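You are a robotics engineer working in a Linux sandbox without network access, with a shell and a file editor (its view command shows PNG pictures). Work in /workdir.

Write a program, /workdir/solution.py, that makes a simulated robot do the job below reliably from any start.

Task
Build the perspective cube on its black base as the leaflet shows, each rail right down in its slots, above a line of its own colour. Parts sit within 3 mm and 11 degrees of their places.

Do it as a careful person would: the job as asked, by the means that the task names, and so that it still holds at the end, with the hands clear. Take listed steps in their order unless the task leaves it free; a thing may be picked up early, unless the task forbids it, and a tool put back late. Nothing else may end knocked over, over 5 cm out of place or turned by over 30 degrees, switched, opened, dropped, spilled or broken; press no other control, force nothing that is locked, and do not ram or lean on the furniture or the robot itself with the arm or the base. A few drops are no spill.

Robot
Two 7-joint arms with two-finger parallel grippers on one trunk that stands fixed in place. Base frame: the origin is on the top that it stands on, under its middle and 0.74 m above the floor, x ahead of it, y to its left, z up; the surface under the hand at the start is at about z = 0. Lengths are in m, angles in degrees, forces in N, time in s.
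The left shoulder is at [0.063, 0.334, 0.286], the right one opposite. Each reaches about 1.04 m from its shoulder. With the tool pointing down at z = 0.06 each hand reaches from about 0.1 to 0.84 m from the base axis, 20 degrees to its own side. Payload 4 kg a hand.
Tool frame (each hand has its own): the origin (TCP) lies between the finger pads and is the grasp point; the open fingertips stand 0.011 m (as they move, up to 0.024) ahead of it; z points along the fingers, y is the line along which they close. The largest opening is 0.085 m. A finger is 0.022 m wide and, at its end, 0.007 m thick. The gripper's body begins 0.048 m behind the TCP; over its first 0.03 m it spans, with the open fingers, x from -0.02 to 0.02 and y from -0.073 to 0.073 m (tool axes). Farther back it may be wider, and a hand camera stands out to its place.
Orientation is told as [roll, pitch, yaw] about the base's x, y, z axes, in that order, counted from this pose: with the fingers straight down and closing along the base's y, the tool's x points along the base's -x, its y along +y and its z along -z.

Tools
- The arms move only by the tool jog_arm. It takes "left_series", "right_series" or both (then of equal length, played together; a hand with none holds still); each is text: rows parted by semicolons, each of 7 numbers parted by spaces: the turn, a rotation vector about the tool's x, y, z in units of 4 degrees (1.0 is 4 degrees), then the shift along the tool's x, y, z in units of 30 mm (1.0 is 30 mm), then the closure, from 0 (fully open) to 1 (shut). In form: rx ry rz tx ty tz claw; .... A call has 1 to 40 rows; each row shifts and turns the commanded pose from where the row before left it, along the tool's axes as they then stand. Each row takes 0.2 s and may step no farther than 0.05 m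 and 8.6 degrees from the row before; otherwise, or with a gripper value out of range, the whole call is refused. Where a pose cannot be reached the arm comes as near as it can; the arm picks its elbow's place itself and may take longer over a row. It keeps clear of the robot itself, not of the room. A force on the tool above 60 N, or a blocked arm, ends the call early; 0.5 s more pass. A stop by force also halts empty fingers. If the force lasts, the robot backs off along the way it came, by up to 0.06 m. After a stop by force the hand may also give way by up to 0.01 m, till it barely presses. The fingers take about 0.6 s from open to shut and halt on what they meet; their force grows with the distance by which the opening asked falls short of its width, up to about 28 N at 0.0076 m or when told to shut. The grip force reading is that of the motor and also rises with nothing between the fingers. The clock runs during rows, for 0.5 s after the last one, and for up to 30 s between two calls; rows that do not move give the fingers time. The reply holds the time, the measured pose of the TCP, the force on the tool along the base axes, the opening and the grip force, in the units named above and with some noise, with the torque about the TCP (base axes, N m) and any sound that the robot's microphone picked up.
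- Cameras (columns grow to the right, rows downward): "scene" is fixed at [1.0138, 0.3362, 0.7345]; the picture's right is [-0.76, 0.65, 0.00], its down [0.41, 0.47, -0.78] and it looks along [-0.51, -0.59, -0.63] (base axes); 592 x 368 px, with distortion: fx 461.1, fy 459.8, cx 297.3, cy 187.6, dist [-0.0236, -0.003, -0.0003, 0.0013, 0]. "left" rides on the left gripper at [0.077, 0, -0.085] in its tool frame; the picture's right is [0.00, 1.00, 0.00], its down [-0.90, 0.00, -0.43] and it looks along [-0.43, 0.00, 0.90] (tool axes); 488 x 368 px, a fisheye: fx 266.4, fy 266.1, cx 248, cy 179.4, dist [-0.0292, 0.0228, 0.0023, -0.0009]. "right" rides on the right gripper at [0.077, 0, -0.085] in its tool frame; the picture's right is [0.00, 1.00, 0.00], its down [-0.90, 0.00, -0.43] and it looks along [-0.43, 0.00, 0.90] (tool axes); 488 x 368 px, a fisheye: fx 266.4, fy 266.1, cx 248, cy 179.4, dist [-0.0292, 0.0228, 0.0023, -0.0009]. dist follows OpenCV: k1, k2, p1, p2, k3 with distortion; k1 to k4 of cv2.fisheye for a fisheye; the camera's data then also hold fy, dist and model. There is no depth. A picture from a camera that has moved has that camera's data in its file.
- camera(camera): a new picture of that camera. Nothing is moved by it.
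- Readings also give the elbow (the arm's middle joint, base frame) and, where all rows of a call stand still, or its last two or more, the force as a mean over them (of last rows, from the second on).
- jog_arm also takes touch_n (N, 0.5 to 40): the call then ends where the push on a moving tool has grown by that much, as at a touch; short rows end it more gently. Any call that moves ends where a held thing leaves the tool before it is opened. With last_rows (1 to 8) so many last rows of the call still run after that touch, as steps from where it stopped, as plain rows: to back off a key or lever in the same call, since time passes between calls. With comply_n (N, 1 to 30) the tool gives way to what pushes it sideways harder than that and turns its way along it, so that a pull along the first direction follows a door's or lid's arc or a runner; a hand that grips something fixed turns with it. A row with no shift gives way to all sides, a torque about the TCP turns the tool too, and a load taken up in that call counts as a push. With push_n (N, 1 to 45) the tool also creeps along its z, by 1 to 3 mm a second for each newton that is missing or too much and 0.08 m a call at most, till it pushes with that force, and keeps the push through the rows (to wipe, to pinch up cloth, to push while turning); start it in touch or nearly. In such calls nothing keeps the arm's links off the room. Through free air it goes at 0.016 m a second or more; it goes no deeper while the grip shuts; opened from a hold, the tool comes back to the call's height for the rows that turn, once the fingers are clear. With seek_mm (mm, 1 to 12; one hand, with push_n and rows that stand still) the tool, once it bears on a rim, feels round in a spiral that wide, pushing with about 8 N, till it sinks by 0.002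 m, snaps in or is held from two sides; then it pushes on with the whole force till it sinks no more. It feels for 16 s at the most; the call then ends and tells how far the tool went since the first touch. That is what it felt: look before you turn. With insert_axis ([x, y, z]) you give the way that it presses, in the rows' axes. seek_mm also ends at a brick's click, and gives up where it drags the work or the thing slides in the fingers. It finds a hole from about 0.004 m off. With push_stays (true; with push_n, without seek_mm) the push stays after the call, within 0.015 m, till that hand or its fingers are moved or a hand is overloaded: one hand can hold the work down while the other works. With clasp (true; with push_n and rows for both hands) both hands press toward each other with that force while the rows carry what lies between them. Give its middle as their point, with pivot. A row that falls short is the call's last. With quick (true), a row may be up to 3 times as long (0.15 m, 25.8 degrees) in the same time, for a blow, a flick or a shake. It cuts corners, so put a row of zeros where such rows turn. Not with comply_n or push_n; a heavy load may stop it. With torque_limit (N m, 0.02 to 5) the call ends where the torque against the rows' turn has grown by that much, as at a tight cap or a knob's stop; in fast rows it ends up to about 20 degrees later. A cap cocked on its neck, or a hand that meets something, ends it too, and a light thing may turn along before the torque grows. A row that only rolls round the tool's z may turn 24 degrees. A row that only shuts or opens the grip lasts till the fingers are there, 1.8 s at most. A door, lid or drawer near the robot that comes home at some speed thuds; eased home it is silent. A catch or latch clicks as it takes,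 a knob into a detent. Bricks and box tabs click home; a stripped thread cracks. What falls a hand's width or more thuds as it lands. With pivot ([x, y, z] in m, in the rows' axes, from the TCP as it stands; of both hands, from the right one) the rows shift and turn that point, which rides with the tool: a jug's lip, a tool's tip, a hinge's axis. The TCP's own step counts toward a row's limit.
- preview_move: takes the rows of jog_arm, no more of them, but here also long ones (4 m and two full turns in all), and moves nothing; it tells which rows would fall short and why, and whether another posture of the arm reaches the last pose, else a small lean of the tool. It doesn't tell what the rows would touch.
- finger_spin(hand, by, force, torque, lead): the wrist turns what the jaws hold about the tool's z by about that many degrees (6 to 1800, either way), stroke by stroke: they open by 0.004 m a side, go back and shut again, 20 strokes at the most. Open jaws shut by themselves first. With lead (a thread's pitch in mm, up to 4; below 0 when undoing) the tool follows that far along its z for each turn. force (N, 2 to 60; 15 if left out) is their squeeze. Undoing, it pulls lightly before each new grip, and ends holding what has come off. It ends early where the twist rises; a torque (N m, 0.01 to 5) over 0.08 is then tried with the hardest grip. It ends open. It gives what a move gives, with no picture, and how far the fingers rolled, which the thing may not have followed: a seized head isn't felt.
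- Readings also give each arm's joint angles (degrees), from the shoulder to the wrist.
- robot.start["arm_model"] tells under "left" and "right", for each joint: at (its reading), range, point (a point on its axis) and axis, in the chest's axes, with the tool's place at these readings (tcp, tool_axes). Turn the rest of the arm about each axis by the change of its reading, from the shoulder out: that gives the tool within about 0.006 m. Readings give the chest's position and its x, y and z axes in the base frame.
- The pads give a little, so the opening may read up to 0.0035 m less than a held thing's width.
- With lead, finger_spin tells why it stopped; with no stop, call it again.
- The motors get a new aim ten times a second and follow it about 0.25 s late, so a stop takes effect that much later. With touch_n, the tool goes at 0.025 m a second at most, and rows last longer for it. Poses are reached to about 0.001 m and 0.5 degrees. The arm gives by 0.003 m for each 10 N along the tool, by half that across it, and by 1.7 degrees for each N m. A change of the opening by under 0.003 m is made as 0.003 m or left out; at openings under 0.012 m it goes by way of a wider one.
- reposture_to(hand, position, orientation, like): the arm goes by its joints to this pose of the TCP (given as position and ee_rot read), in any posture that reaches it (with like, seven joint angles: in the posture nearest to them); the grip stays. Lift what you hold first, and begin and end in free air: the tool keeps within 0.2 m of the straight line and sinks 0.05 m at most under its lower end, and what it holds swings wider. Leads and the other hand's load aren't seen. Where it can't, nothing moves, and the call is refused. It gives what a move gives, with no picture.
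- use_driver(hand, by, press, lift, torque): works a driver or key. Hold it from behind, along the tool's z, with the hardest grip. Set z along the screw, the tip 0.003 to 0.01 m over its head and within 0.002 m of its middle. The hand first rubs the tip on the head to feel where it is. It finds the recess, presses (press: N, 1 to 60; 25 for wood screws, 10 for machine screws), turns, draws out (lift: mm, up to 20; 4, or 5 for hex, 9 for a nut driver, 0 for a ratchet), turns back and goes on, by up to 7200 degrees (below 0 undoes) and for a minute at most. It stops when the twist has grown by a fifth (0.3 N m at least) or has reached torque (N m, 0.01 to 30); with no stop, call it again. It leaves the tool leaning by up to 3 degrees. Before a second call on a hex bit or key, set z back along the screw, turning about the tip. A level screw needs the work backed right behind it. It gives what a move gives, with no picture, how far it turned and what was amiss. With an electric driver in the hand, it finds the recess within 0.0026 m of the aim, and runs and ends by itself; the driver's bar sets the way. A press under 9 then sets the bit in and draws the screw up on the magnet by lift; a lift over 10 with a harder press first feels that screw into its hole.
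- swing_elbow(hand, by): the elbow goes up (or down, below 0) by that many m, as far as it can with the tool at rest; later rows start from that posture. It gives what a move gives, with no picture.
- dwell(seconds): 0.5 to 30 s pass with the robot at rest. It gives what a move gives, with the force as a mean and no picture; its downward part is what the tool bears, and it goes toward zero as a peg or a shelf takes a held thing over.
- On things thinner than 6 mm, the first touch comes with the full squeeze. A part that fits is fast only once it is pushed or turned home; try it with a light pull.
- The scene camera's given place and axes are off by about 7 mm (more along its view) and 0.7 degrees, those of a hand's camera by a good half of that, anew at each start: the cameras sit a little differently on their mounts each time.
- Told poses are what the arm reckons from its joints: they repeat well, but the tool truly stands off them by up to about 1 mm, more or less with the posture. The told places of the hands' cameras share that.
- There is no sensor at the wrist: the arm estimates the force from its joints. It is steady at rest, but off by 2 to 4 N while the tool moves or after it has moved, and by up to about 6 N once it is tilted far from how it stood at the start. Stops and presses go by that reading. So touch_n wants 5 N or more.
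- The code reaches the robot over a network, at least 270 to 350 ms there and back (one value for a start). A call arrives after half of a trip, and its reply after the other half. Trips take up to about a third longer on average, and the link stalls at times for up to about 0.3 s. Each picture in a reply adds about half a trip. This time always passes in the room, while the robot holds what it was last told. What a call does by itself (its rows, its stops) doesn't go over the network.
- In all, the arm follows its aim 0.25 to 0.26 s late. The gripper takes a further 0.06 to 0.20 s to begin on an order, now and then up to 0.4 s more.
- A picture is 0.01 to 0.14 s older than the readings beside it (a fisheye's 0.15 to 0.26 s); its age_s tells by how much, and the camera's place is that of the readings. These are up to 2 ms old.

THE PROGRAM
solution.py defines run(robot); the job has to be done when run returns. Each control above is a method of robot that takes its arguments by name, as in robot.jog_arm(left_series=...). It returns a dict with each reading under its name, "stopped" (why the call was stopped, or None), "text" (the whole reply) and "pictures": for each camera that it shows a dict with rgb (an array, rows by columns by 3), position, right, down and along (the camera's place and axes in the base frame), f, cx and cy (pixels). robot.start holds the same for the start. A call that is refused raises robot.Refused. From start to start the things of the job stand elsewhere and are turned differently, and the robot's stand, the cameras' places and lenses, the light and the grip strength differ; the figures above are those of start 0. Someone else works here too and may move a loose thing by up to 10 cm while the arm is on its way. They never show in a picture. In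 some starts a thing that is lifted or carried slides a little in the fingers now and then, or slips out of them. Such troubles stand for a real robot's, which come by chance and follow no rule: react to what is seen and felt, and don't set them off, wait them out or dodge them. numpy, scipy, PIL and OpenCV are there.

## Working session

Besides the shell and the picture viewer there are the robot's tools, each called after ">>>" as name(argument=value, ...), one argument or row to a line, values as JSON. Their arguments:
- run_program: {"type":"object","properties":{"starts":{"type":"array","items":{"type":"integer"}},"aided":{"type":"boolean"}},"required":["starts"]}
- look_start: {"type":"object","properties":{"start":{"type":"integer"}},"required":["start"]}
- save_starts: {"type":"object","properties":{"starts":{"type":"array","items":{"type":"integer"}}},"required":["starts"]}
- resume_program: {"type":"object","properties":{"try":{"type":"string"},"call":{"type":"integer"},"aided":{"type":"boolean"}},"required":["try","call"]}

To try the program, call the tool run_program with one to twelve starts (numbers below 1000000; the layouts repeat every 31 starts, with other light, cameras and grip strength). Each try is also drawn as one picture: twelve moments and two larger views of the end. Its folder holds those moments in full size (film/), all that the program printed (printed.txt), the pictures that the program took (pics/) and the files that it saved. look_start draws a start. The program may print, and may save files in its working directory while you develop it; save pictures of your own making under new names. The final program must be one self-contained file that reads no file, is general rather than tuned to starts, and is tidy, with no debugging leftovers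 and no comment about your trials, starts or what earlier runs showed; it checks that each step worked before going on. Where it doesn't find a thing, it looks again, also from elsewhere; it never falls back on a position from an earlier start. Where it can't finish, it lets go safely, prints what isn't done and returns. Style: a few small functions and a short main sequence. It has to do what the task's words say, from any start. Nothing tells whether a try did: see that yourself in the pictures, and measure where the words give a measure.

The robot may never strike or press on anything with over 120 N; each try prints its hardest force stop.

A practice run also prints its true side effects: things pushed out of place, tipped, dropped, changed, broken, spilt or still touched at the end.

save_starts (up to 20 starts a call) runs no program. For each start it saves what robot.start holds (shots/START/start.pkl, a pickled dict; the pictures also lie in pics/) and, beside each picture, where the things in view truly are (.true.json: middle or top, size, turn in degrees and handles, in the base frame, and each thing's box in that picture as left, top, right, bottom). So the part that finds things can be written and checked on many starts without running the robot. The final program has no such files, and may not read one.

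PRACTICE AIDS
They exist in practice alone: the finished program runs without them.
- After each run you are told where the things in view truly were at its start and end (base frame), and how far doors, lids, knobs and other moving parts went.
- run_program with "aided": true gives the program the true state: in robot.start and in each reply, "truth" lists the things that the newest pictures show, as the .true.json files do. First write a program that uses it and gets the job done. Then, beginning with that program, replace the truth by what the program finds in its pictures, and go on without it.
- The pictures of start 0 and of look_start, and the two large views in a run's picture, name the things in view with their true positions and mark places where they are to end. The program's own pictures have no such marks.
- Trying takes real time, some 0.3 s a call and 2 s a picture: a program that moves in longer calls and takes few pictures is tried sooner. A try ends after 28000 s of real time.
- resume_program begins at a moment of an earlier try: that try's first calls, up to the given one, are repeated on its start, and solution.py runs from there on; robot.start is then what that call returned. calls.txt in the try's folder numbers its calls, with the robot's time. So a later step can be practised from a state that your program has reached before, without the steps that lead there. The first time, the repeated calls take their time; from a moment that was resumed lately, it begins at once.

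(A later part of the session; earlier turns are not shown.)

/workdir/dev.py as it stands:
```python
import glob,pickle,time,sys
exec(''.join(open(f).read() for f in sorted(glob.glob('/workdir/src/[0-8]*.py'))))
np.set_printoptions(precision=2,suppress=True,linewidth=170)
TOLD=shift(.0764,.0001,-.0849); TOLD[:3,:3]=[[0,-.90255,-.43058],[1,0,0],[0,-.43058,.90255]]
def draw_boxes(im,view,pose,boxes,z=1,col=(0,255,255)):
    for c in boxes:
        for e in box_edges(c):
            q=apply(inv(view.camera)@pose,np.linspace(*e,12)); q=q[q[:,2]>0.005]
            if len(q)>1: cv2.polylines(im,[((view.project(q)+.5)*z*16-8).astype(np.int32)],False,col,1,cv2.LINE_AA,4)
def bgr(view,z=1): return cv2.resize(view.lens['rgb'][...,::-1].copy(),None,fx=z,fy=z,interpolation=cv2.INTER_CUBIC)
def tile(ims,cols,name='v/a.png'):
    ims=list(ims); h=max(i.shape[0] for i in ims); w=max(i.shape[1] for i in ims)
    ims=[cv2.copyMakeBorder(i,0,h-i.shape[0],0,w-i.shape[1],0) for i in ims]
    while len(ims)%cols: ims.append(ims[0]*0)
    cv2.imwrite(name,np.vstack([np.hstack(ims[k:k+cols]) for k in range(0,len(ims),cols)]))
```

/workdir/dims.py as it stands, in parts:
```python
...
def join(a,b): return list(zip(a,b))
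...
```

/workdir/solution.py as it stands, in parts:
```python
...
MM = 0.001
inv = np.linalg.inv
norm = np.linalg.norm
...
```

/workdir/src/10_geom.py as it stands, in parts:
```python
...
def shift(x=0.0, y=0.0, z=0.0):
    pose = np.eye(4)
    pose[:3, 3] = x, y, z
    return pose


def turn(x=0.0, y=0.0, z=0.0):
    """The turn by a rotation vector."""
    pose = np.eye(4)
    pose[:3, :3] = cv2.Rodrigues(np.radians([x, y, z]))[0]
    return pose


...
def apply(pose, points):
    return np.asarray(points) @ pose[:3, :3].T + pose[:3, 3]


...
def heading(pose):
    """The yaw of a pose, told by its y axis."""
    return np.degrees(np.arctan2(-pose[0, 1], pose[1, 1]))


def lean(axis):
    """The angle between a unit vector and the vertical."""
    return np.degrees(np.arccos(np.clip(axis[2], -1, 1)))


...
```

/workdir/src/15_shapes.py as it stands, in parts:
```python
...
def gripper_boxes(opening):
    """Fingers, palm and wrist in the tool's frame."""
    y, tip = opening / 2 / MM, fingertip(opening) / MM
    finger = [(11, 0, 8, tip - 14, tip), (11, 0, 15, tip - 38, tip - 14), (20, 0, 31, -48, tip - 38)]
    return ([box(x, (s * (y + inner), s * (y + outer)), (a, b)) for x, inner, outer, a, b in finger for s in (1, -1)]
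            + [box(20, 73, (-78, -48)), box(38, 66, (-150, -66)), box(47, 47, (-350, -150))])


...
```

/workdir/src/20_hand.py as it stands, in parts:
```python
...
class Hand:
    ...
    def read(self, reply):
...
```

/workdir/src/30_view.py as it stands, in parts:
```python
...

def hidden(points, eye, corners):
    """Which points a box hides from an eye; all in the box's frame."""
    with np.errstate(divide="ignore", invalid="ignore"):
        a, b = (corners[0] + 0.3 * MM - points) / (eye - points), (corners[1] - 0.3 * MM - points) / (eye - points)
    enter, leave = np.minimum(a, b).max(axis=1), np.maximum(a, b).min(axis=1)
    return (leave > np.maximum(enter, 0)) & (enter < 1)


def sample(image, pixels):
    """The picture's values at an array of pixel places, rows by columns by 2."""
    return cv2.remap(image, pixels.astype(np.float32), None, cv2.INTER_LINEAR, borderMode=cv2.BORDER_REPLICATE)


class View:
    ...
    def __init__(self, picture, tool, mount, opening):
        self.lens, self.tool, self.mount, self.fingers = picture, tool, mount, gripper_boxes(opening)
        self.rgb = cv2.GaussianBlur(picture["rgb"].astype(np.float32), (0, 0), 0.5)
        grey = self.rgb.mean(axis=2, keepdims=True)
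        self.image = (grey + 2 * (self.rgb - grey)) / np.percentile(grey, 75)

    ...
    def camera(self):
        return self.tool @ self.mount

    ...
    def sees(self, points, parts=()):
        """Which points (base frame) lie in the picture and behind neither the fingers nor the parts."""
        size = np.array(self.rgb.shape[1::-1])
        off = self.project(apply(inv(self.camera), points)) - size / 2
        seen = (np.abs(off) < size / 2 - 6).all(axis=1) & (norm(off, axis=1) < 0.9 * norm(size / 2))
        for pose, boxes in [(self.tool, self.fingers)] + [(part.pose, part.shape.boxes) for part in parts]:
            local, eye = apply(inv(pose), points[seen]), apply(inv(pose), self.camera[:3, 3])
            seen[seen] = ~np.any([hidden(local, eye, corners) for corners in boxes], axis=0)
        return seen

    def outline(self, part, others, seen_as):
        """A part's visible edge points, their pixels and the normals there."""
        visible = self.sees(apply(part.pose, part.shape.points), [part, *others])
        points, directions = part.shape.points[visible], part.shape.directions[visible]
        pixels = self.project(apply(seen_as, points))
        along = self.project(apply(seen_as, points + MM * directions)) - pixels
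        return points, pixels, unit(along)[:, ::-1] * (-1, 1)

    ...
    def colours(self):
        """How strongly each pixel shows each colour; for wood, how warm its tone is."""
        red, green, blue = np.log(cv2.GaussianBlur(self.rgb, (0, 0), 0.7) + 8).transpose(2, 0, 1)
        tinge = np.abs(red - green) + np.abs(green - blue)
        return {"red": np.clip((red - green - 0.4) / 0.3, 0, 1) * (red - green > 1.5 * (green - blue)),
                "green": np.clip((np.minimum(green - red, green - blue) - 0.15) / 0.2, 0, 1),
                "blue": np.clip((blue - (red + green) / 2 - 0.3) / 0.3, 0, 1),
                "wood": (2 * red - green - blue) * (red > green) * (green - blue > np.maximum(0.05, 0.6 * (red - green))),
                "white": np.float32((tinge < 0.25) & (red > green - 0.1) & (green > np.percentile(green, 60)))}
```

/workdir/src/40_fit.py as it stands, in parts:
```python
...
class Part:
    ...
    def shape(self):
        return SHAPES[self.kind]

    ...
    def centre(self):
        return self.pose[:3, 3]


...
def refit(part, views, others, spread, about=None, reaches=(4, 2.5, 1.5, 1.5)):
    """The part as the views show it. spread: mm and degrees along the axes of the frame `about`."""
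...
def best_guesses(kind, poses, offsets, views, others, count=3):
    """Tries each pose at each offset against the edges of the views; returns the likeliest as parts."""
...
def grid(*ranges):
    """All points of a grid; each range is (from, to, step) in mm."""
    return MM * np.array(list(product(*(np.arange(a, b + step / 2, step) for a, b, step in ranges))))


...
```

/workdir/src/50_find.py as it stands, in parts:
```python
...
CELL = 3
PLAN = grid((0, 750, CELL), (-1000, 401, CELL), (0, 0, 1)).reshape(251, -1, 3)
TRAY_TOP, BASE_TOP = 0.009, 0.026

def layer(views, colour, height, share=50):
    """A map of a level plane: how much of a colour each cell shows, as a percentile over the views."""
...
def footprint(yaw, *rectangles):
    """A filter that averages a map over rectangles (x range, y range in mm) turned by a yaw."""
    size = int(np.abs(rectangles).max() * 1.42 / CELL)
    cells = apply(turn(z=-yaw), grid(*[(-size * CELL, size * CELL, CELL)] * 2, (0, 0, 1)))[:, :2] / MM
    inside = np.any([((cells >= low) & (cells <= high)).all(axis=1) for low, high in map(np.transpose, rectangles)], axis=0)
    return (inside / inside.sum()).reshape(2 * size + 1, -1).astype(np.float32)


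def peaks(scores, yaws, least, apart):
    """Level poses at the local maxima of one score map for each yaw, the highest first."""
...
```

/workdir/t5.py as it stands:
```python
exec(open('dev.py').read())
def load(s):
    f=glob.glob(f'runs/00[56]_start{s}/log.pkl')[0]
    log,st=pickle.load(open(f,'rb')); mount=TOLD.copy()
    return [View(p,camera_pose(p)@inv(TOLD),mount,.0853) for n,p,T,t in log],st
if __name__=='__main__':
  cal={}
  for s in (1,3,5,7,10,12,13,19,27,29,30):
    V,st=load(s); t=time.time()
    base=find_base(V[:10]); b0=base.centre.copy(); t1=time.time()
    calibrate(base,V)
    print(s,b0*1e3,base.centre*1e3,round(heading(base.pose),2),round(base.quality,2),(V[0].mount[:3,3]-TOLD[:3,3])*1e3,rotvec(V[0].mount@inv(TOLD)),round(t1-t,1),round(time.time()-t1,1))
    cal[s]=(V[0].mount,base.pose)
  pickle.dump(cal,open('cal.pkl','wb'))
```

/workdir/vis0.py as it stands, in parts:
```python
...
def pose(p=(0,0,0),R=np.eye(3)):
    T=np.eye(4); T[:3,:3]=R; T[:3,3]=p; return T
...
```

View /workdir/v/a.png

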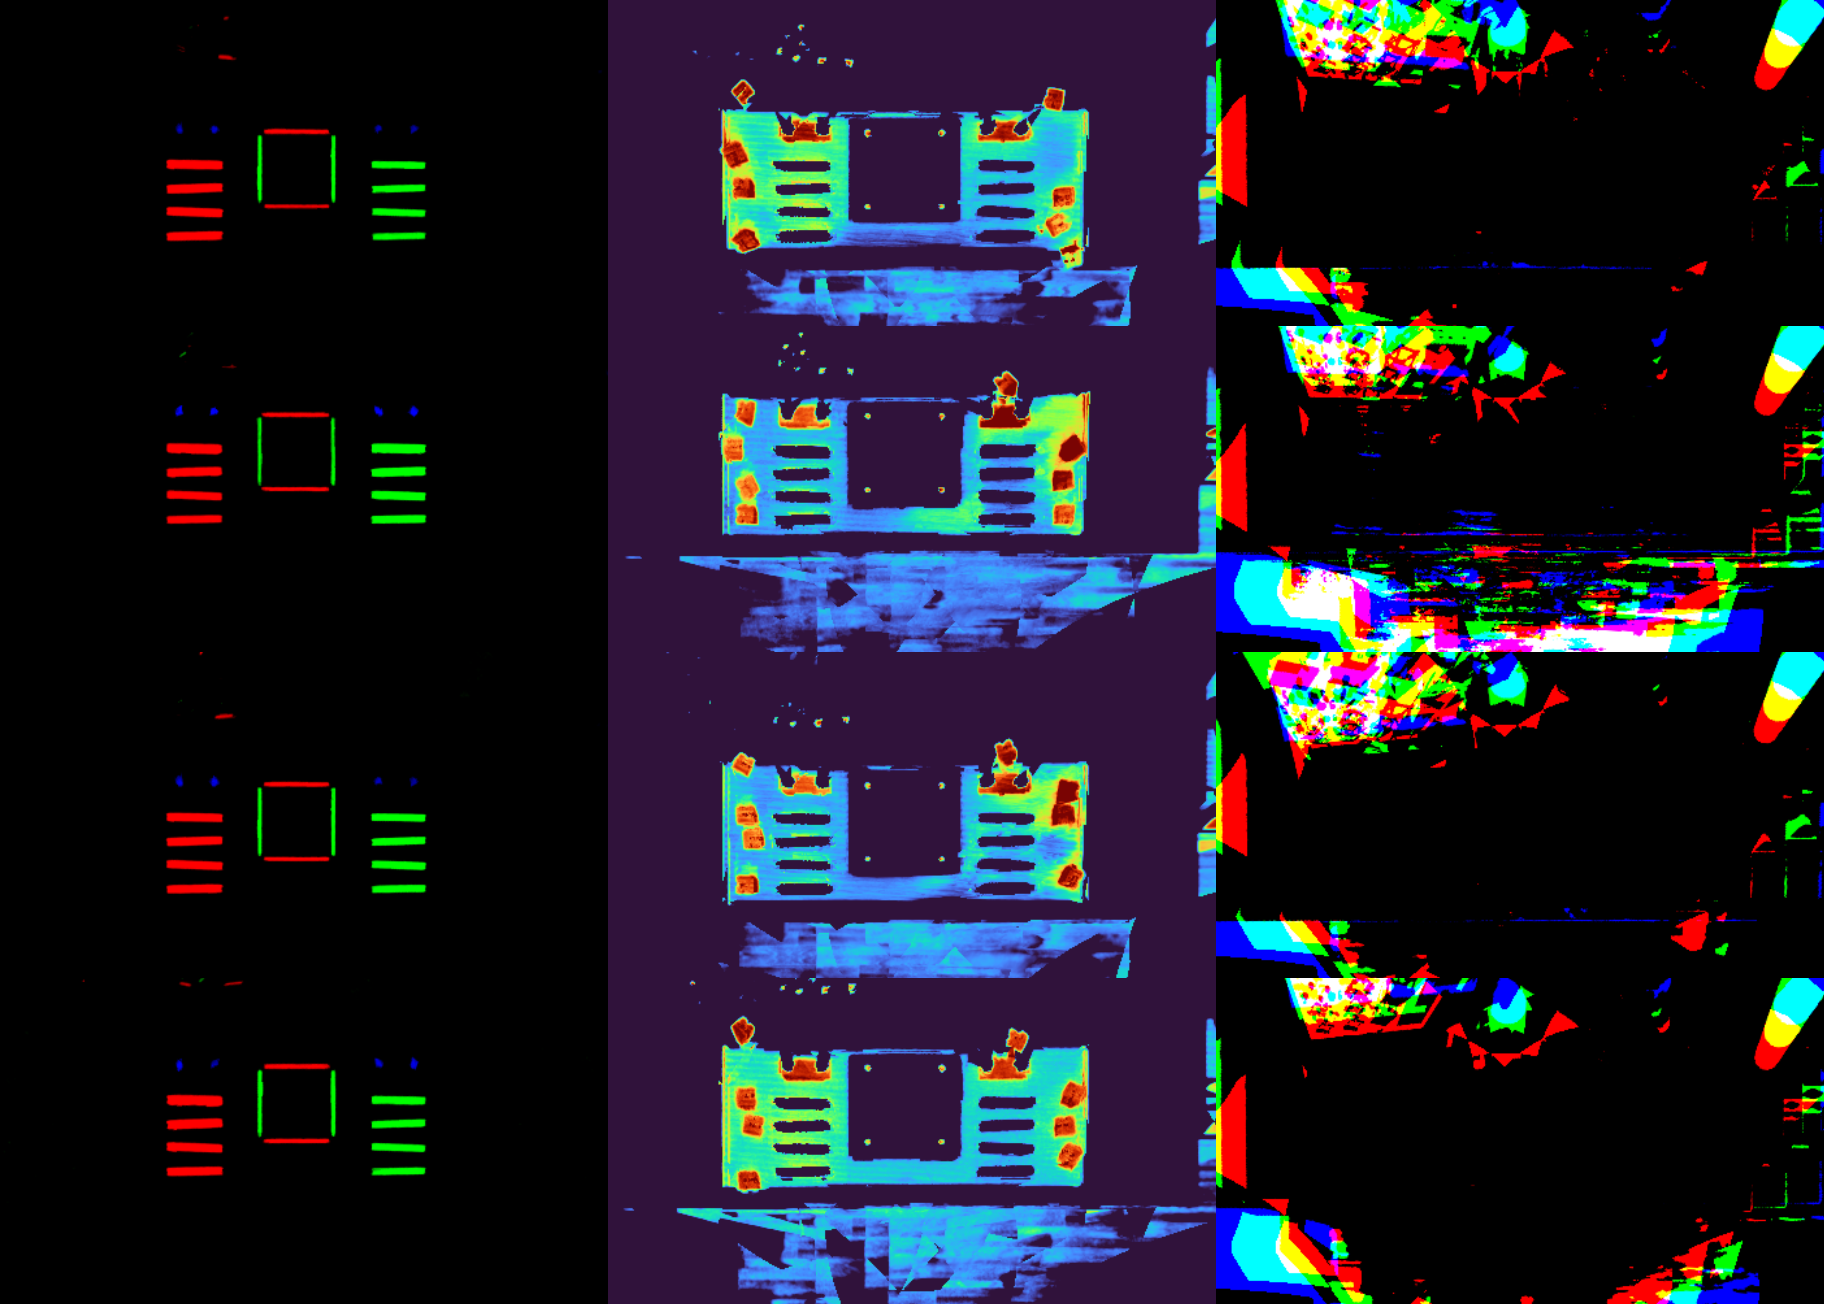

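```bash
cd /workdir && python3 - <<'E'
s=open('src/30_view.py').read()
s=s.replace('''        tinge = np.abs(red - green) + np.abs(green - blue)
''','').replace('''(blue - (red + green) / 2 - 0.3) / 0.3''','''(blue - (red + green) / 2 - 0.25) / 0.2''').replace('''"white": np.float32((tinge < 0.25) & (red > green - 0.1) & (green > np.percentile(green, 60)))''','''"light": np.exp(np.minimum(red, blue))''')
open('src/30_view.py','w').write(s)
s=open('src/50_find.py').read()
s+='''

def nearest_views(views, point, count=4):
    views = [view for view in views if view.sees(point[None])[0]]
    return sorted(views, key=lambda view: norm((view.camera[:3, 3] - point) * (1, 1, 0.5)))[:count]


def wood_map(views, height):
    """Where the wood is warmer in tone than the tray's: blocks, racks and rims."""
    tone = layer(views, "wood", height)
    return np.clip((tone - np.median(tone[tone > 0.2])) / 0.45, 0, 1)


def candidates(kind, views):
    """Rough places for parts of a kind: each as poses to try, and offsets to try them at."""
    if kind == "block":
        score = cv2.filter2D(wood_map(views, 0.038), -1, footprint(0, [(-13, 13)] * 2))
        for spot in peaks([score], [0], 0.3, 9):
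            yield [spot @ turn(z=yaw) for yaw in range(0, 360, 10)], grid((-12, 12, 2), (-12, 12, 2), (20, 30, 4.5))
        return
    if kind == "blue":
        score = np.min([layer(views, kind, height) for height in (0.06, 0.09, 0.12)], axis=0)
        for spot in peaks([ndimage.uniform_filter(score, 4)], [0], 0.25, 18):
            yield [spot @ turn(z=yaw) for yaw in range(0, 90, 15)], grid((-6, 6, 2), (-6, 6, 2), (80, 104, 3))
    level, yaws = layer(views, kind, 0.022), range(0, 180, 4)
    scores = [cv2.filter2D(level, -1, footprint(yaw, [(-64, 64), (-8, 8)])) for yaw in yaws]
    lying = [turn(y=90)] if kind == "blue" else [turn(), turn(x=90)]
    for spot in peaks(scores, yaws, 0.6, 12):
        yield ([spot @ turn(z=yaw) @ way for yaw in (-2, 0, 2) for way in lying],
               grid((-6, 6, 2), (-6, 6, 2), (9, 36, 4.5)))


def overlap(a, b):
    """Whether two parts would fill much of the same space."""
    return (np.abs(apply(inv(a.pose) @ b.pose, b.shape.cloud)) < a.shape.half).all(axis=1).mean() > 0.15


def find_parts(kind, views, known):
    """The parts of a kind that the views show, other than those known."""
    fits = []
    for poses, offsets in candidates(kind, views):
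        near = nearest_views(views, poses[0][:3, 3] + offsets.mean(axis=0))
        if near:
            fits += [refit(guess, near, known, (4, 4, 4, 8, 8, 8), reaches=(3, 2, 2, 1.5, 1.5))
                     for guess in best_guesses(kind, poses, offsets, near[:3], known)]
    found = []
    for part in sorted(fits, key=lambda part: -part.quality):
        if part.quality > 0.2 and not any(overlap(other, part) for other in found + known if other.kind != "base"):
            found.append(part)
    return found
'''
open('src/50_find.py','w').write(s)
E
cat > t7.py <<'E'
exec(open('t5.py').read().split("if __name__")[0])
cal=pickle.load(open('cal.pkl','rb'))
NAME={'block':'corner block','red':'red rail','green':'green rail'}
for s in map(int,sys.argv[1:]):
    V,st=load(s); V[0].mount[:]=cal[s][0]; V=V[:10]
    log=pickle.load(open(glob.glob(f'runs/00[56]_start{s}/log.pkl')[0],'rb'))[0]
    truth={tuple(t['centre']):t for l in log for t in l[3]}.values()
    known=[Part('base',cal[s][1])]
    for kind in ('blue','red','green','block'):
        t=time.time(); f=find_parts(kind,V,known); known+=f
        out=[]
        for p in f:
            if kind=='blue': out.append('%s y%.0f l%.1f q%.2f'%(np.round(p.centre*1e3,1),heading(p.pose),lean(p.pose[:3,2]),p.quality)); continue
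            tt=min((x for x in truth if x['name']==NAME[kind]),key=lambda x:norm(p.centre-x['centre']))
            e=(p.centre-tt['centre'])*1e3; yaw=np.degrees(np.arctan2(p.pose[1,0],p.pose[0,0])); m=360 if kind=='block' else 180
            dy=(yaw-tt['yaw']+m/2)%m-m/2
            out.append(('q%.2f'%p.quality)+(' FALSE%s'%np.round(p.centre,2) if norm(e)>10 else '' if norm(e)<2 and abs(dy)<3 and abs(lean(p.pose[:3,2])-tt['tilt'])<4 else ' e%s y%.0f t%.0f/%d'%(np.round(e,1),dy,lean(p.pose[:3,2]),tt['tilt'])))
        print(s,kind,len(f),'%.1fs'%(time.time()-t),' | '.join(out))
E
export OMP_NUM_THREADS=1 OPENBLAS_NUM_THREADS=1; (python3 t7.py 1 3 5 7 10 > v/o1.txt &  python3 t7.py 12 13 19 27 29 30 > v/o2.txt; wait); cat v/o1.txt v/o2.txt
```

```text
1 blue 4 3.1s [ 244.7 -536.8   91.2] y-1 l0.2 q0.82 | [244.7   3.4  90.7] y-0 l0.1 q0.82 | [ 244.3 -456.7   90.8] y0 l0.3 q0.73 | [244.8 -76.5  91.1] y1 l0.1 q0.70
1 red 4 1.6s q0.81 | q0.78 | q0.77 | q0.73
1 green 4 2.0s q0.86 | q0.78 | q0.77 | q0.76
1 block 33 26.8s q0.79 | q0.79 | q0.78 | q0.78 | q0.77 | q0.77 | q0.76 | q0.75 | q0.55 FALSE[0.59 0.23 0.02] | q0.40 FALSE[0.43 0.13 0.02] | q0.38 FALSE[0.23 0.01 0.03] | q0.37 FALSE[ 0.09 -0.5   0.03] | q0.36 FALSE[0.28 0.13 0.02] | q0.36 FALSE[0.33 0.13 0.03] | q0.36 FALSE[ 0.25 -0.51  0.03] | q0.32 FALSE[ 0.36 -0.68  0.02] | q0.32 FALSE[ 0.24 -0.04  0.02] | q0.31 FALSE[ 0.47 -0.53  0.02] | q0.31 FALSE[ 0.34 -0.41  0.02] | q0.29 FALSE[0.59 0.18 0.03] | q0.27 FALSE[ 0.38 -0.57  0.03] | q0.27 FALSE[ 0.37 -0.08  0.02] | q0.27 FALSE[0.59 0.09 0.02] | q0.26 FALSE[ 0.58 -0.54  0.02] | q0.26 FALSE[ 0.45 -0.42  0.02] | q0.26 FALSE[ 0.47 -0.48  0.03] | q0.26 FALSE[ 0.32 -0.48  0.03] | q0.25 FALSE[ 0.34 -0.57  0.03] | q0.25 FALSE[ 0.37 -0.45  0.02] | q0.24 FALSE[ 0.43 -0.56  0.03] |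 q0.24 FALSE[ 0.42 -0.47  0.02] | q0.23 FALSE[0.58 0.13 0.02] | q0.20 FALSE[ 0.37 -0.52  0.03]
3 blue 4 3.1s [ 294.6 -126.9   91.3] y2 l0.2 q0.71 | [ 294.3 -506.9   91.1] y-1 l0.3 q0.70 | [294.7 -46.9  90.6] y1 l0.0 q0.68 | [ 294.3 -586.8   91.1] y-1 l0.2 q0.63
3 red 4 1.7s q0.76 | q0.74 | q0.65 | q0.64 e[-0.3  0.1 -0.9] y-0 t5/0
3 green 4 2.0s q0.80 | q0.78 | q0.76 | q0.71
3 block 21 15.5s q0.71 | q0.69 | q0.68 | q0.68 | q0.66 e[-0.7  0.  -2.2] y1 t1/0 | q0.63 | q0.59 | q0.52 FALSE[0.43 0.39 0.03] | q0.45 FALSE[0.38 0.4  0.03] | q0.36 e[-9.3  0.3 -1.8] y72 t1/17 | q0.36 FALSE[ 0.29 -0.56  0.03] | q0.36 FALSE[ 0.29 -0.1   0.02] | q0.35 FALSE[0.27 0.09 0.02] | q0.31 FALSE[0.38 0.09 0.02] | q0.30 FALSE[ 0.52 -0.57  0.02] | q0.28 FALSE[ 0.41 -0.57  0.03] | q0.28 FALSE[ 0.37 -0.52  0.02] | q0.27 FALSE[ 0.46 -0.55  0.03] | q0.27 FALSE[0.35 0.1  0.03] | q0.25 FALSE[ 0.44 -0.62  0.02] | q0.24 FALSE[ 0.51 -0.51  0.03]
5 blue 4 3.2s [ 294.4 -126.6   91. ] y0 l0.2 q0.74 | [294.6 -46.7  90.7] y-0 l0.2 q0.73 | [ 295.  -506.3   91.2] y-1 l0.3 q0.69 | [ 295.1 -586.2   91. ] y0 l0.2 q0.67
5 red 4 1.6s q0.78 | q0.75 | q0.65 | q0.63
5 green 4 2.1s q0.82 | q0.81 | q0.80 | q0.74
5 block 16 13.9s q0.76 | q0.76 | q0.74 | q0.73 | q0.73 e[-0.9  0.9 -2.1] y-0 t0/0 | q0.70 | q0.69 | q0.67 | q0.47 FALSE[0.43 0.39 0.03] | q0.41 FALSE[ 0.29 -0.1   0.02] | q0.40 FALSE[0.38 0.41 0.03] | q0.32 FALSE[ 0.29 -0.56  0.03] | q0.32 FALSE[ 0.52 -0.57  0.02] | q0.27 FALSE[ 0.52 -0.51  0.01] | q0.25 FALSE[ 0.46 -0.57  0.02] | q0.24 FALSE[ 0.43 -0.59  0.03]
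7 blue 5 2.9s [ 195.8 -126.3   91.7] y2 l0.3 q0.75 | [ 196.3 -506.7   92.1] y-6 l0.3 q0.70 | [ 195.5 -586.8   91.8] y0 l0.3 q0.69 | [195.5 -46.4  91.1] y89 l0.1 q0.66 | [109.7 395.9 104.5] y61 l5.9 q0.26
7 red 4 1.8s q0.74 | q0.72 | q0.71 | q0.67
7 green 4 2.1s q0.81 | q0.77 | q0.76 | q0.72
7 block 15 11.5s q0.70 e[ 0.4  0.6 -2. ] y0 t1/0 | q0.70 e[ 0.5  0.7 -2.2] y0 t1/0 | q0.69 | q0.67 | q0.66 | q0.65 | q0.65 | q0.65 e[ 0.2  1.2 -2.3] y-1 t2/0 | q0.54 FALSE[0.39 0.4  0.03] | q0.52 FALSE[0.34 0.41 0.02] | q0.39 FALSE[0.24 0.41 0.03] | q0.32 FALSE[ 0.2  -0.55  0.03] | q0.31 FALSE[0.24 0.09 0.02] | q0.30 FALSE[ 0.2  -0.09  0.03] | q0.28 FALSE[0.3  0.08 0.03]
10 blue 5 2.9s [ 195.6 -507.4   91.1] y-5 l0.4 q0.71 | [ 195.2 -127.7   90.3] y6 l0.2 q0.71 | [195.1 -46.6  91. ] y1 l0.2 q0.69 | [ 195.3 -587.8   91.1] y89 l0.1 q0.68 | [ 86.8 379.3  81. ] y55 l2.7 q0.61
10 red 4 1.8s q0.75 | q0.73 | q0.68 e[ 0.3 -0.6 -2. ] y0 t1/0 | q0.65 e[-0.  -0.8 -2.1] y0 t2/0
10 green 4 1.8s q0.75 | q0.74 | q0.71 e[ 0.   0.2 -2.2] y-0 t3/0 | q0.65
10 block 15 12.9s q0.71 | q0.68 e[ 0.3  0.4 -2.1] y0 t1/0 | q0.66 | q0.66 | q0.66 | q0.65 | q0.65 | q0.54 e[-1.3  0.8 -2.9] y-3 t15/18 | q0.51 FALSE[0.39 0.4  0.03] | q0.45 FALSE[0.34 0.4  0.03] | q0.38 FALSE[0.24 0.41 0.02] | q0.37 FALSE[ 0.2  -0.1   0.01] | q0.35 FALSE[0.18 0.09 0.02] | q0.33 FALSE[ 0.19 -0.55  0.03] | q0.32 FALSE[ 0.41 -0.16  0.02]
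12 blue 5 3.2s [295.9 -47.   90.1] y91 l0.1 q0.75 | [ 295.7 -126.8   90.9] y1 l0.0 q0.74 | [ 295.7 -507.1   90.7] y-1 l0.2 q0.72 | [ 295.6 -586.7   90.2] y-1 l0.2 q0.69 | [187.9 408.8 105.7] y35 l0.8 q0.26
12 red 4 1.7s q0.76 | q0.76 | q0.75 | q0.63
12 green 4 2.0s q0.82 e[ 1.   0.2 -1.8] y-0 t1/0 | q0.80 | q0.79 | q0.69
12 block 12 9.1s q0.78 e[ 1.1  0.2 -1.8] y0 t0/0 | q0.77 | q0.75 | q0.74 | q0.73 | q0.72 e[ 1.2  0.  -1.7] y1 t1/0 | q0.69 e[ 0.8  0.2 -2.1] y0 t2/0 | q0.67 | q0.47 FALSE[0.43 0.39 0.03] | q0.43 FALSE[ 0.29 -0.1   0.02] | q0.39 FALSE[0.38 0.41 0.02] | q0.37 FALSE[ 0.29 -0.55  0.03]
13 blue 6 3.0s [ 294.7 -127.    91.5] y1 l0.2 q0.79 | [ 295.2 -506.8   91.1] y-1 l0.2 q0.76 | [294.8 -47.1  90.5] y1 l0.1 q0.74 | [ 295.4 -586.5   90.7] y-1 l0.2 q0.70 | [185.9 408.8 104.9] y40 l1.0 q0.32 | [159.8 391.1 101. ] y16 l2.0 q0.28
13 red 4 1.6s q0.77 e[ 0.5  0.5 -2.3] y0 t1/0 | q0.76 e[ 0.2  0.4 -2.3] y0 t1/0 | q0.75 | q0.64
13 green 4 1.8s q0.84 | q0.84 | q0.79 | q0.77
13 block 19 15.0s q0.83 e[-0.5  0.7 -1.8] y-0 t0/0 | q0.80 | q0.78 | q0.77 | q0.76 | q0.76 | q0.75 | q0.74 | q0.48 FALSE[0.43 0.39 0.03] | q0.43 FALSE[0.38 0.4  0.03] | q0.38 FALSE[ 0.29 -0.08  0.03] | q0.35 FALSE[ 0.29 -0.56  0.02] | q0.32 FALSE[0.38 0.08 0.03] | q0.29 FALSE[ 0.46 -0.6   0.03] | q0.28 FALSE[ 0.37 -0.55  0.03] | q0.25 FALSE[ 0.43 -0.61  0.03] | q0.25 FALSE[ 0.46 -0.55  0.01] | q0.24 FALSE[ 0.42 -0.58  0.03] | q0.24 FALSE[ 0.37 -0.59  0.04]
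19 blue 6 3.1s [ 294.6 -126.8   90.3] y-0 l0.1 q0.77 | [295.  -46.8  90.9] y91 l0.1 q0.76 | [ 296.  -507.9   91.8] y88 l0.1 q0.66 | [ 295.4 -587.3   91. ] y-2 l0.1 q0.61 | [188.9 407.7 105.3] y37 l1.0 q0.36 | [160.3 391.7 102.2] y1 l1.3 q0.34
19 red 4 1.6s q0.72 | q0.72 | q0.71 e[ 0.5 -0.4 -2.1] y-0 t2/0 | q0.61
19 green 4 1.9s q0.83 | q0.79 e[ 0.3  0.4 -2. ] y0 t0/0 | q0.78 | q0.76
19 block 20 17.8s q0.79 | q0.76 | q0.74 | q0.73 | q0.72 | q0.69 | q0.50 FALSE[0.43 0.39 0.03] | q0.48 FALSE[0.39 0.41 0.02] | q0.46 e[-5.   0.6 -1.7] y-2 t3/21 | q0.45 FALSE[ 0.5  -0.72  0.02] | q0.43 FALSE[ 0.29 -0.1   0.02] | q0.42 FALSE[ 0.29 -0.55  0.03] | q0.40 e[-4.1  0.6 -1.5] y0 t6/14 | q0.39 FALSE[ 0.55 -0.72  0.02] | q0.27 FALSE[ 0.44 -0.61  0.02] | q0.26 FALSE[ 0.52 -0.52  0.02] | q0.25 FALSE[ 0.37 -0.56  0.03] | q0.23 FALSE[ 0.42 -0.56  0.02] | q0.23 FALSE[ 0.47 -0.55  0.02] | q0.22 FALSE[ 0.52 -0.56  0.03]
27 blue 4 3.1s [ 195.5 -587.    91.7] y89 l0.0 q0.73 | [ 195.7 -126.3   92.6] y1 l0.3 q0.72 | [195.4 -46.7  91.3] y-0 l0.2 q0.68 | [ 195.4 -506.2   90.7] y-5 l0.5 q0.68
27 red 4 1.8s q0.77 | q0.76 | q0.72 | q0.67
27 green 4 2.1s q0.76 | q0.75 | q0.71 | q0.71
27 block 25 21.4s q0.72 | q0.70 | q0.70 | q0.68 | q0.66 | q0.65 | q0.63 | q0.62 | q0.43 FALSE[0.34 0.4  0.03] | q0.40 FALSE[ 0.46 -0.73  0.02] | q0.39 FALSE[0.24 0.41 0.02] | q0.37 FALSE[ 0.24 -0.71  0.03] | q0.35 FALSE[ 0.32 -0.72  0.02] | q0.34 FALSE[ 0.2  -0.1   0.03] | q0.34 FALSE[ 0.2  -0.54  0.03] | q0.32 FALSE[ 0.3  -0.64  0.02] | q0.31 FALSE[ 0.2  -0.73  0.02] | q0.30 FALSE[ 0.17 -0.72  0.02] | q0.29 FALSE[ 0.27 -0.56  0.04] | q0.27 FALSE[ 0.38 -0.6   0.02] | q0.27 FALSE[ 0.27 -0.51  0.02] | q0.27 FALSE[ 0.31 -0.48  0.03] | q0.27 FALSE[ 0.43 -0.52  0.02] | q0.27 FALSE[ 0.33 -0.59  0.03] | q0.26 FALSE[ 0.42 -0.56  0.02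]
29 blue 4 3.1s [ 295.5 -506.1   91.3] y-2 l0.3 q0.70 | [294.6 -46.   90.6] y90 l0.2 q0.69 | [ 294.6 -125.8   90.7] y1 l0.1 q0.68 | [ 295.5 -586.1   91. ] y-1 l0.2 q0.65
29 red 4 1.8s q0.74 | q0.73 | q0.63 e[ 1.   1.6 -0.6] y0 t5/0 | q0.62
29 green 4 2.1s q0.78 e[-0.4  1.5 -1.5] y0 t2/0 | q0.76 e[-0.4  1.7 -1.3] y0 t0/0 | q0.73 e[-0.8  1.7 -2.4] y0 t2/0 | q0.68
29 block 13 11.2s q0.73 e[-0.8  1.4 -2. ] y-0 t0/0 | q0.66 | q0.66 | q0.65 e[-0.1  1.8 -1.3] y0 t16/17 | q0.64 | q0.64 | q0.62 e[ 0.5  0.9 -1.7] y-1 t1/0 | q0.62 e[ 0.8  1.5 -1.8] y0 t1/0 | q0.45 FALSE[0.43 0.39 0.03] | q0.43 FALSE[0.38 0.4  0.03] | q0.35 FALSE[ 0.29 -0.55  0.03] | q0.31 FALSE[ 0.3  -0.1   0.01] | q0.28 FALSE[ 0.31 -0.73  0.03]
30 blue 4 3.1s [ 294.5 -126.9   91. ] y91 l0.1 q0.77 | [294.5 -47.   91. ] y0 l0.1 q0.74 | [ 294.8 -506.5   91.5] y-1 l0.2 q0.74 | [ 294.6 -586.5   91.4] y90 l0.1 q0.68
30 red 4 1.7s q0.73 e[-0.1  0.  -2. ] y0 t2/0 | q0.69 e[-0.9  0.1 -3.1] y0 t1/0 | q0.68 | q0.65 e[ 0.2  0.1 -0.7] y-0 t4/0
30 green 4 1.8s q0.83 | q0.82 | q0.80 e[-0.5  0.3 -2.3] y-0 t1/0 | q0.77
30 block 15 11.5s q0.79 | q0.78 | q0.77 | q0.76 e[-0.5  0.4 -2.1] y-0 t1/0 | q0.74 | q0.70 e[-1.2  0.  -1.8] y-0 t22/24 | q0.62 | q0.50 FALSE[0.43 0.39 0.03] | q0.48 e[ 4.   1.1 -3.2] y-93 t0/14 | q0.44 FALSE[0.38 0.4  0.03] | q0.38 FALSE[ 0.29 -0.56  0.03] | q0.38 FALSE[ 0.29 -0.1   0.02] | q0.30 FALSE[ 0.46 -0.54  0.03] | q0.26 FALSE[ 0.42 -0.57  0.02] | q0.24 FALSE[ 0.41 -0.53  0.02]
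```

```bash
cd /workdir && python3 - <<'E'
s=open('src/30_view.py').read()
a=s.index('def hidden('); b=s.index('def sample(')
s=s[:a]+'''def hidden(points, eye, pose, boxes):
    """Which points the boxes at a pose hide from an eye."""
    points, eye, boxes = apply(inv(pose), points).T, apply(inv(pose), eye)[:, None], np.array(boxes)[..., None]
    with np.errstate(divide="ignore", invalid="ignore"):
        a, b = (boxes[:, 0] + 0.3 * MM - points) / (eye - points), (boxes[:, 1] - 0.3 * MM - points) / (eye - points)
    enter, leave = np.minimum(a, b).max(axis=1), np.maximum(a, b).min(axis=1)
    return ((leave > np.maximum(enter, 0)) & (enter < 1)).any(axis=0)


'''+s[b:]
a=s.index('        for pose, boxes in [(self.tool'); b=s.index('    def outline(')
s=s[:a]+'''        for pose, boxes in [(self.tool, self.fingers)] + [(part.pose, part.shape.boxes) for part in parts]:
            seen[seen] = ~hidden(points[seen], self.camera[:3, 3], pose, boxes)
        return seen

    def in_line(self, part, others):
        """The others that lie near enough to the line of sight to hide some of a part."""
        line = np.linspace(part.centre, self.camera[:3, 3], 20)
        return [other for other in others if other is not part and
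                norm(line - other.centre, axis=1).min() < norm(part.shape.half) + norm(other.shape.half)]

'''+s[b:]
s=s.replace("[part, *others])","[part, *self.in_line(part, others)])").replace("self.fingers = picture, tool, mount, gripper_boxes(opening)","self.fingers = picture, tool, mount, gripper_boxes(opening)[:7]")
open('src/30_view.py','w').write(s)
s=open('src/50_find.py').read().replace('0.009, 0.026','0.009, 0.027')
a=s.index('def candidates(')
s=s[:a]+'''def candidates(kind, views):
    """Rough places for parts of a kind: each as a spot, ways to lie there, and offsets to try."""
    if kind == "block":
        wood, offsets = wood_map(views, 0.038), grid((-12, 12, 2), (-12, 12, 2), (-9, 5, 4.5))
        score = cv2.filter2D(wood, -1, footprint(0, [(-13, 13)] * 2)) - 0.5 * ndimage.uniform_filter(wood, 31)
        spots, yaws = peaks([score], [0], 0.2, 12)[:24], [turn(z=yaw) for yaw in range(0, 360, 10)]
        tilted = [turn(x=x, y=y) @ yaw for x, y in ((0, 18), (0, -18), (18, 0), (-18, 0)) for yaw in yaws]
        tumbled = [yaw @ turn(x=x, y=y) for x, y in ((0, 90), (0, -90), (90, 0), (-90, 0), (0, 180)) for yaw in yaws]
        return [(shift(z=0.029) @ spot, ways, offsets) for ways in (yaws, tilted, tumbled) for spot in spots]
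    level, yaws = layer(views, kind, 0.022), range(0, 180, 4)
    scores = [cv2.filter2D(level, -1, footprint(yaw, [(-64, 64), (-8, 8)])) for yaw in yaws]
    rolls = [turn(y=90)] if kind == "blue" else [turn(), turn(x=90)]
    places = [(shift(z=0.018) @ spot, [turn(z=yaw) @ roll for yaw in (-2, 0, 2) for roll in rolls],
               grid((-6, 6, 2), (-6, 6, 2), (-9, 18, 4.5))) for spot in peaks(scores, yaws, 0.6, 12)]
    if kind == "blue":
        score = ndimage.uniform_filter(np.min([layer(views, kind, z) for z in (0.06, 0.09, 0.12)], axis=0), 4)
        places += [(shift(z=0.092) @ spot, [turn(z=yaw) for yaw in range(0, 90, 15)],
                    grid((-6, 6, 2), (-6, 6, 2), (-18, 18, 3))) for spot in peaks([score], [0], 0.25, 18)]
    return places


def overlap(a, b):
    """Whether two parts would fill much of the same space."""
    return a.kind != "base" and (np.abs(apply(inv(a.pose) @ b.pose, b.shape.cloud)) < a.shape.half).all(axis=1).mean() > 0.2


def find_parts(kind, views, known, wanted):
    """Up to so many parts of a kind that the views show, other than those known."""
    sure, likely = [], []
    for spot, ways, offsets in candidates(kind, views):
        near = nearest_views(views, spot[:3, 3])
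        if len(sure) >= wanted or not near or any(overlap(part, Part(kind, spot @ ways[0])) for part in known + sure):
            continue
        guesses = best_guesses(kind, [spot @ way for way in ways], offsets, near[:3], known + sure)
        fits = [refit(guess, near, known + sure, (4, 4, 4, 8, 8, 8), reaches=(3, 2, 2, 1.5, 1.5)) for guess in guesses]
        part = max(fits, key=lambda fit: fit.quality)
        if part.quality > 0.48 and not any(overlap(other, part) for other in known + sure):
            (sure if part.quality > 0.58 else likely).append(part)
    for part in sorted(likely, key=lambda fit: -fit.quality):
        if len(sure) < wanted and not any(overlap(other, part) for other in sure):
            sure.append(part)
    return sure
'''
s=s.replace('''PLAN = grid((0, 750, CELL), (-1000, 401, CELL), (0, 0, 1)).reshape(251, -1, 3)''','''PLAN = grid((0, 720, CELL), (-900, 330, CELL), (0, 0, 1)).reshape(720 // CELL + 1, -1, 3)''')
open('src/50_find.py','w').write(s)
s=open('t7.py').read().replace("find_parts(kind,V,known)","find_parts(kind,V,known,8 if kind=='block' else 4)").replace("'%s y%.0f l%.1f q%.2f'%(np.round(p.centre*1e3,1),heading(p.pose),lean(p.pose[:3,2]),p.quality)","'z%.1f q%.2f'%(p.centre[2]*1e3,p.quality)").replace("print(s,kind,len(f),'%.1fs'%(time.time()-t),' | '.join(out))","print(s,kind,len(f),'%.1fs'%(time.time()-t),' '.join(out),end='\\n' if kind in('green','block') else ' || ')")
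open('t7.py','w').write(s)
E
export OMP_NUM_THREADS=1 OPENBLAS_NUM_THREADS=1; python3 t5.py >/dev/null; (python3 t7.py 1 3 5 7 10 > v/o1.txt &  python3 t7.py 12 13 19 27 29 30 > v/o2.txt; wait); cat v/o1.txt v/o2.txt
```

```text
1 blue 4 2.6s z92.0 q0.70 z92.1 q0.82 z91.5 q0.80 z91.6 q0.82 || 1 red 4 1.3s q0.78 q0.75 q0.81 q0.77 || 1 green 4 1.3s q0.77 q0.86 q0.78 q0.77
1 block 8 6.9s q0.75 q0.77 q0.79 q0.78 q0.77 q0.77 q0.77 q0.80
3 blue 4 2.6s z92.1 q0.63 z92.1 q0.70 z92.3 q0.71 z91.6 q0.68 || 3 red 4 1.3s q0.65 q0.76 q0.75 q0.64 e[-0.4  0.2  0.3] y-0 t5/0 || 3 green 4 1.4s q0.76 q0.80 q0.78 q0.72
3 block 8 18.5s q0.69 q0.59 q0.66 q0.67 q0.66 q0.63 q0.73 q0.70
5 blue 4 2.5s z91.8 q0.74 z91.8 q0.67 z91.8 q0.73 z92.1 q0.70 || 5 red 4 1.2s q0.77 q0.66 q0.75 q0.64 || 5 green 4 1.3s q0.80 q0.80 q0.82 q0.75
5 block 8 6.6s q0.73 q0.71 q0.76 q0.74 q0.76 q0.70 q0.69 q0.73
7 blue 4 2.4s z91.9 q0.67 z92.3 q0.77 z93.0 q0.69 z92.7 q0.69 || 7 red 4 1.3s q0.72 q0.72 q0.67 q0.73 || 7 green 4 1.3s q0.81 q0.76 q0.72 q0.77
7 block 8 7.4s q0.65 q0.65 q0.71 q0.67 q0.71 q0.65 q0.67 q0.69
10 blue 4 2.3s z92.0 q0.69 z91.0 q0.71 z92.2 q0.68 z92.0 q0.72 || 10 red 4 1.3s q0.72 q0.65 q0.68 q0.74 || 10 green 4 1.3s q0.75 q0.72 q0.65 q0.75
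10 block 7 71.1s q0.70 q0.64 q0.65 q0.69 q0.66 q0.66 q0.63
12 blue 4 2.7s z91.2 q0.69 z91.7 q0.72 z91.9 q0.74 z91.1 q0.75 || 12 red 4 1.3s q0.77 q0.69 q0.75 q0.64 || 12 green 4 1.3s q0.82 q0.80 q0.79 q0.70
12 block 8 7.0s q0.74 q0.73 q0.73 q0.76 q0.76 q0.70 q0.69 q0.78
13 blue 4 2.6s z91.4 q0.75 z91.5 q0.69 z92.3 q0.80 z92.0 q0.77 || 13 red 4 1.3s q0.77 q0.77 q0.75 q0.64 || 13 green 4 1.3s q0.80 q0.84 q0.84 q0.78
13 block 8 6.9s q0.81 q0.75 q0.78 q0.77 q0.76 q0.75 q0.76 q0.83
19 blue 4 2.6s z92.4 q0.67 z91.7 q0.76 z91.1 q0.77 z91.9 q0.61 || 19 red 4 1.3s q0.71 q0.71 q0.70 q0.61 || 19 green 4 1.3s q0.79 q0.75 q0.83 q0.77
19 block 8 22.3s q0.73 q0.73 q0.73 q0.70 q0.75 q0.78 q0.76 q0.75
27 blue 4 2.5s z92.6 q0.73 z93.7 q0.75 z92.3 q0.69 z91.6 q0.70 || 27 red 4 1.2s q0.72 q0.77 q0.67 q0.76 || 27 green 4 1.3s q0.71 q0.77 q0.71 q0.76
27 block 8 7.2s q0.71 q0.72 q0.70 q0.67 q0.65 q0.69 q0.63 q0.63
29 blue 4 2.6s z92.2 q0.69 z91.6 q0.70 z91.9 q0.68 z91.9 q0.65 || 29 red 4 1.3s q0.73 q0.74 q0.62 q0.63 e[1.  1.6 0.5] y0 t5/0 || 29 green 4 1.4s q0.73 e[-0.8  1.6 -1.3] y0 t2/0 q0.78 q0.76 q0.69
29 block 8 7.3s q0.65 q0.66 q0.62 q0.71 q0.66 q0.64 q0.65 e[1.2 1.  1.4] y0 t14/14 q0.62
30 blue 4 2.8s z92.3 q0.68 z92.3 q0.74 z91.9 q0.74 z91.9 q0.77 || 30 red 4 1.4s q0.74 q0.69 q0.70 e[-0.9  0.1 -2. ] y0 t1/0 q0.65 || 30 green 4 1.5s q0.80 q0.82 q0.83 q0.78
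30 block 8 19.7s q0.64 q0.74 q0.77 q0.78 q0.63 q0.78 q0.76 q0.76
```

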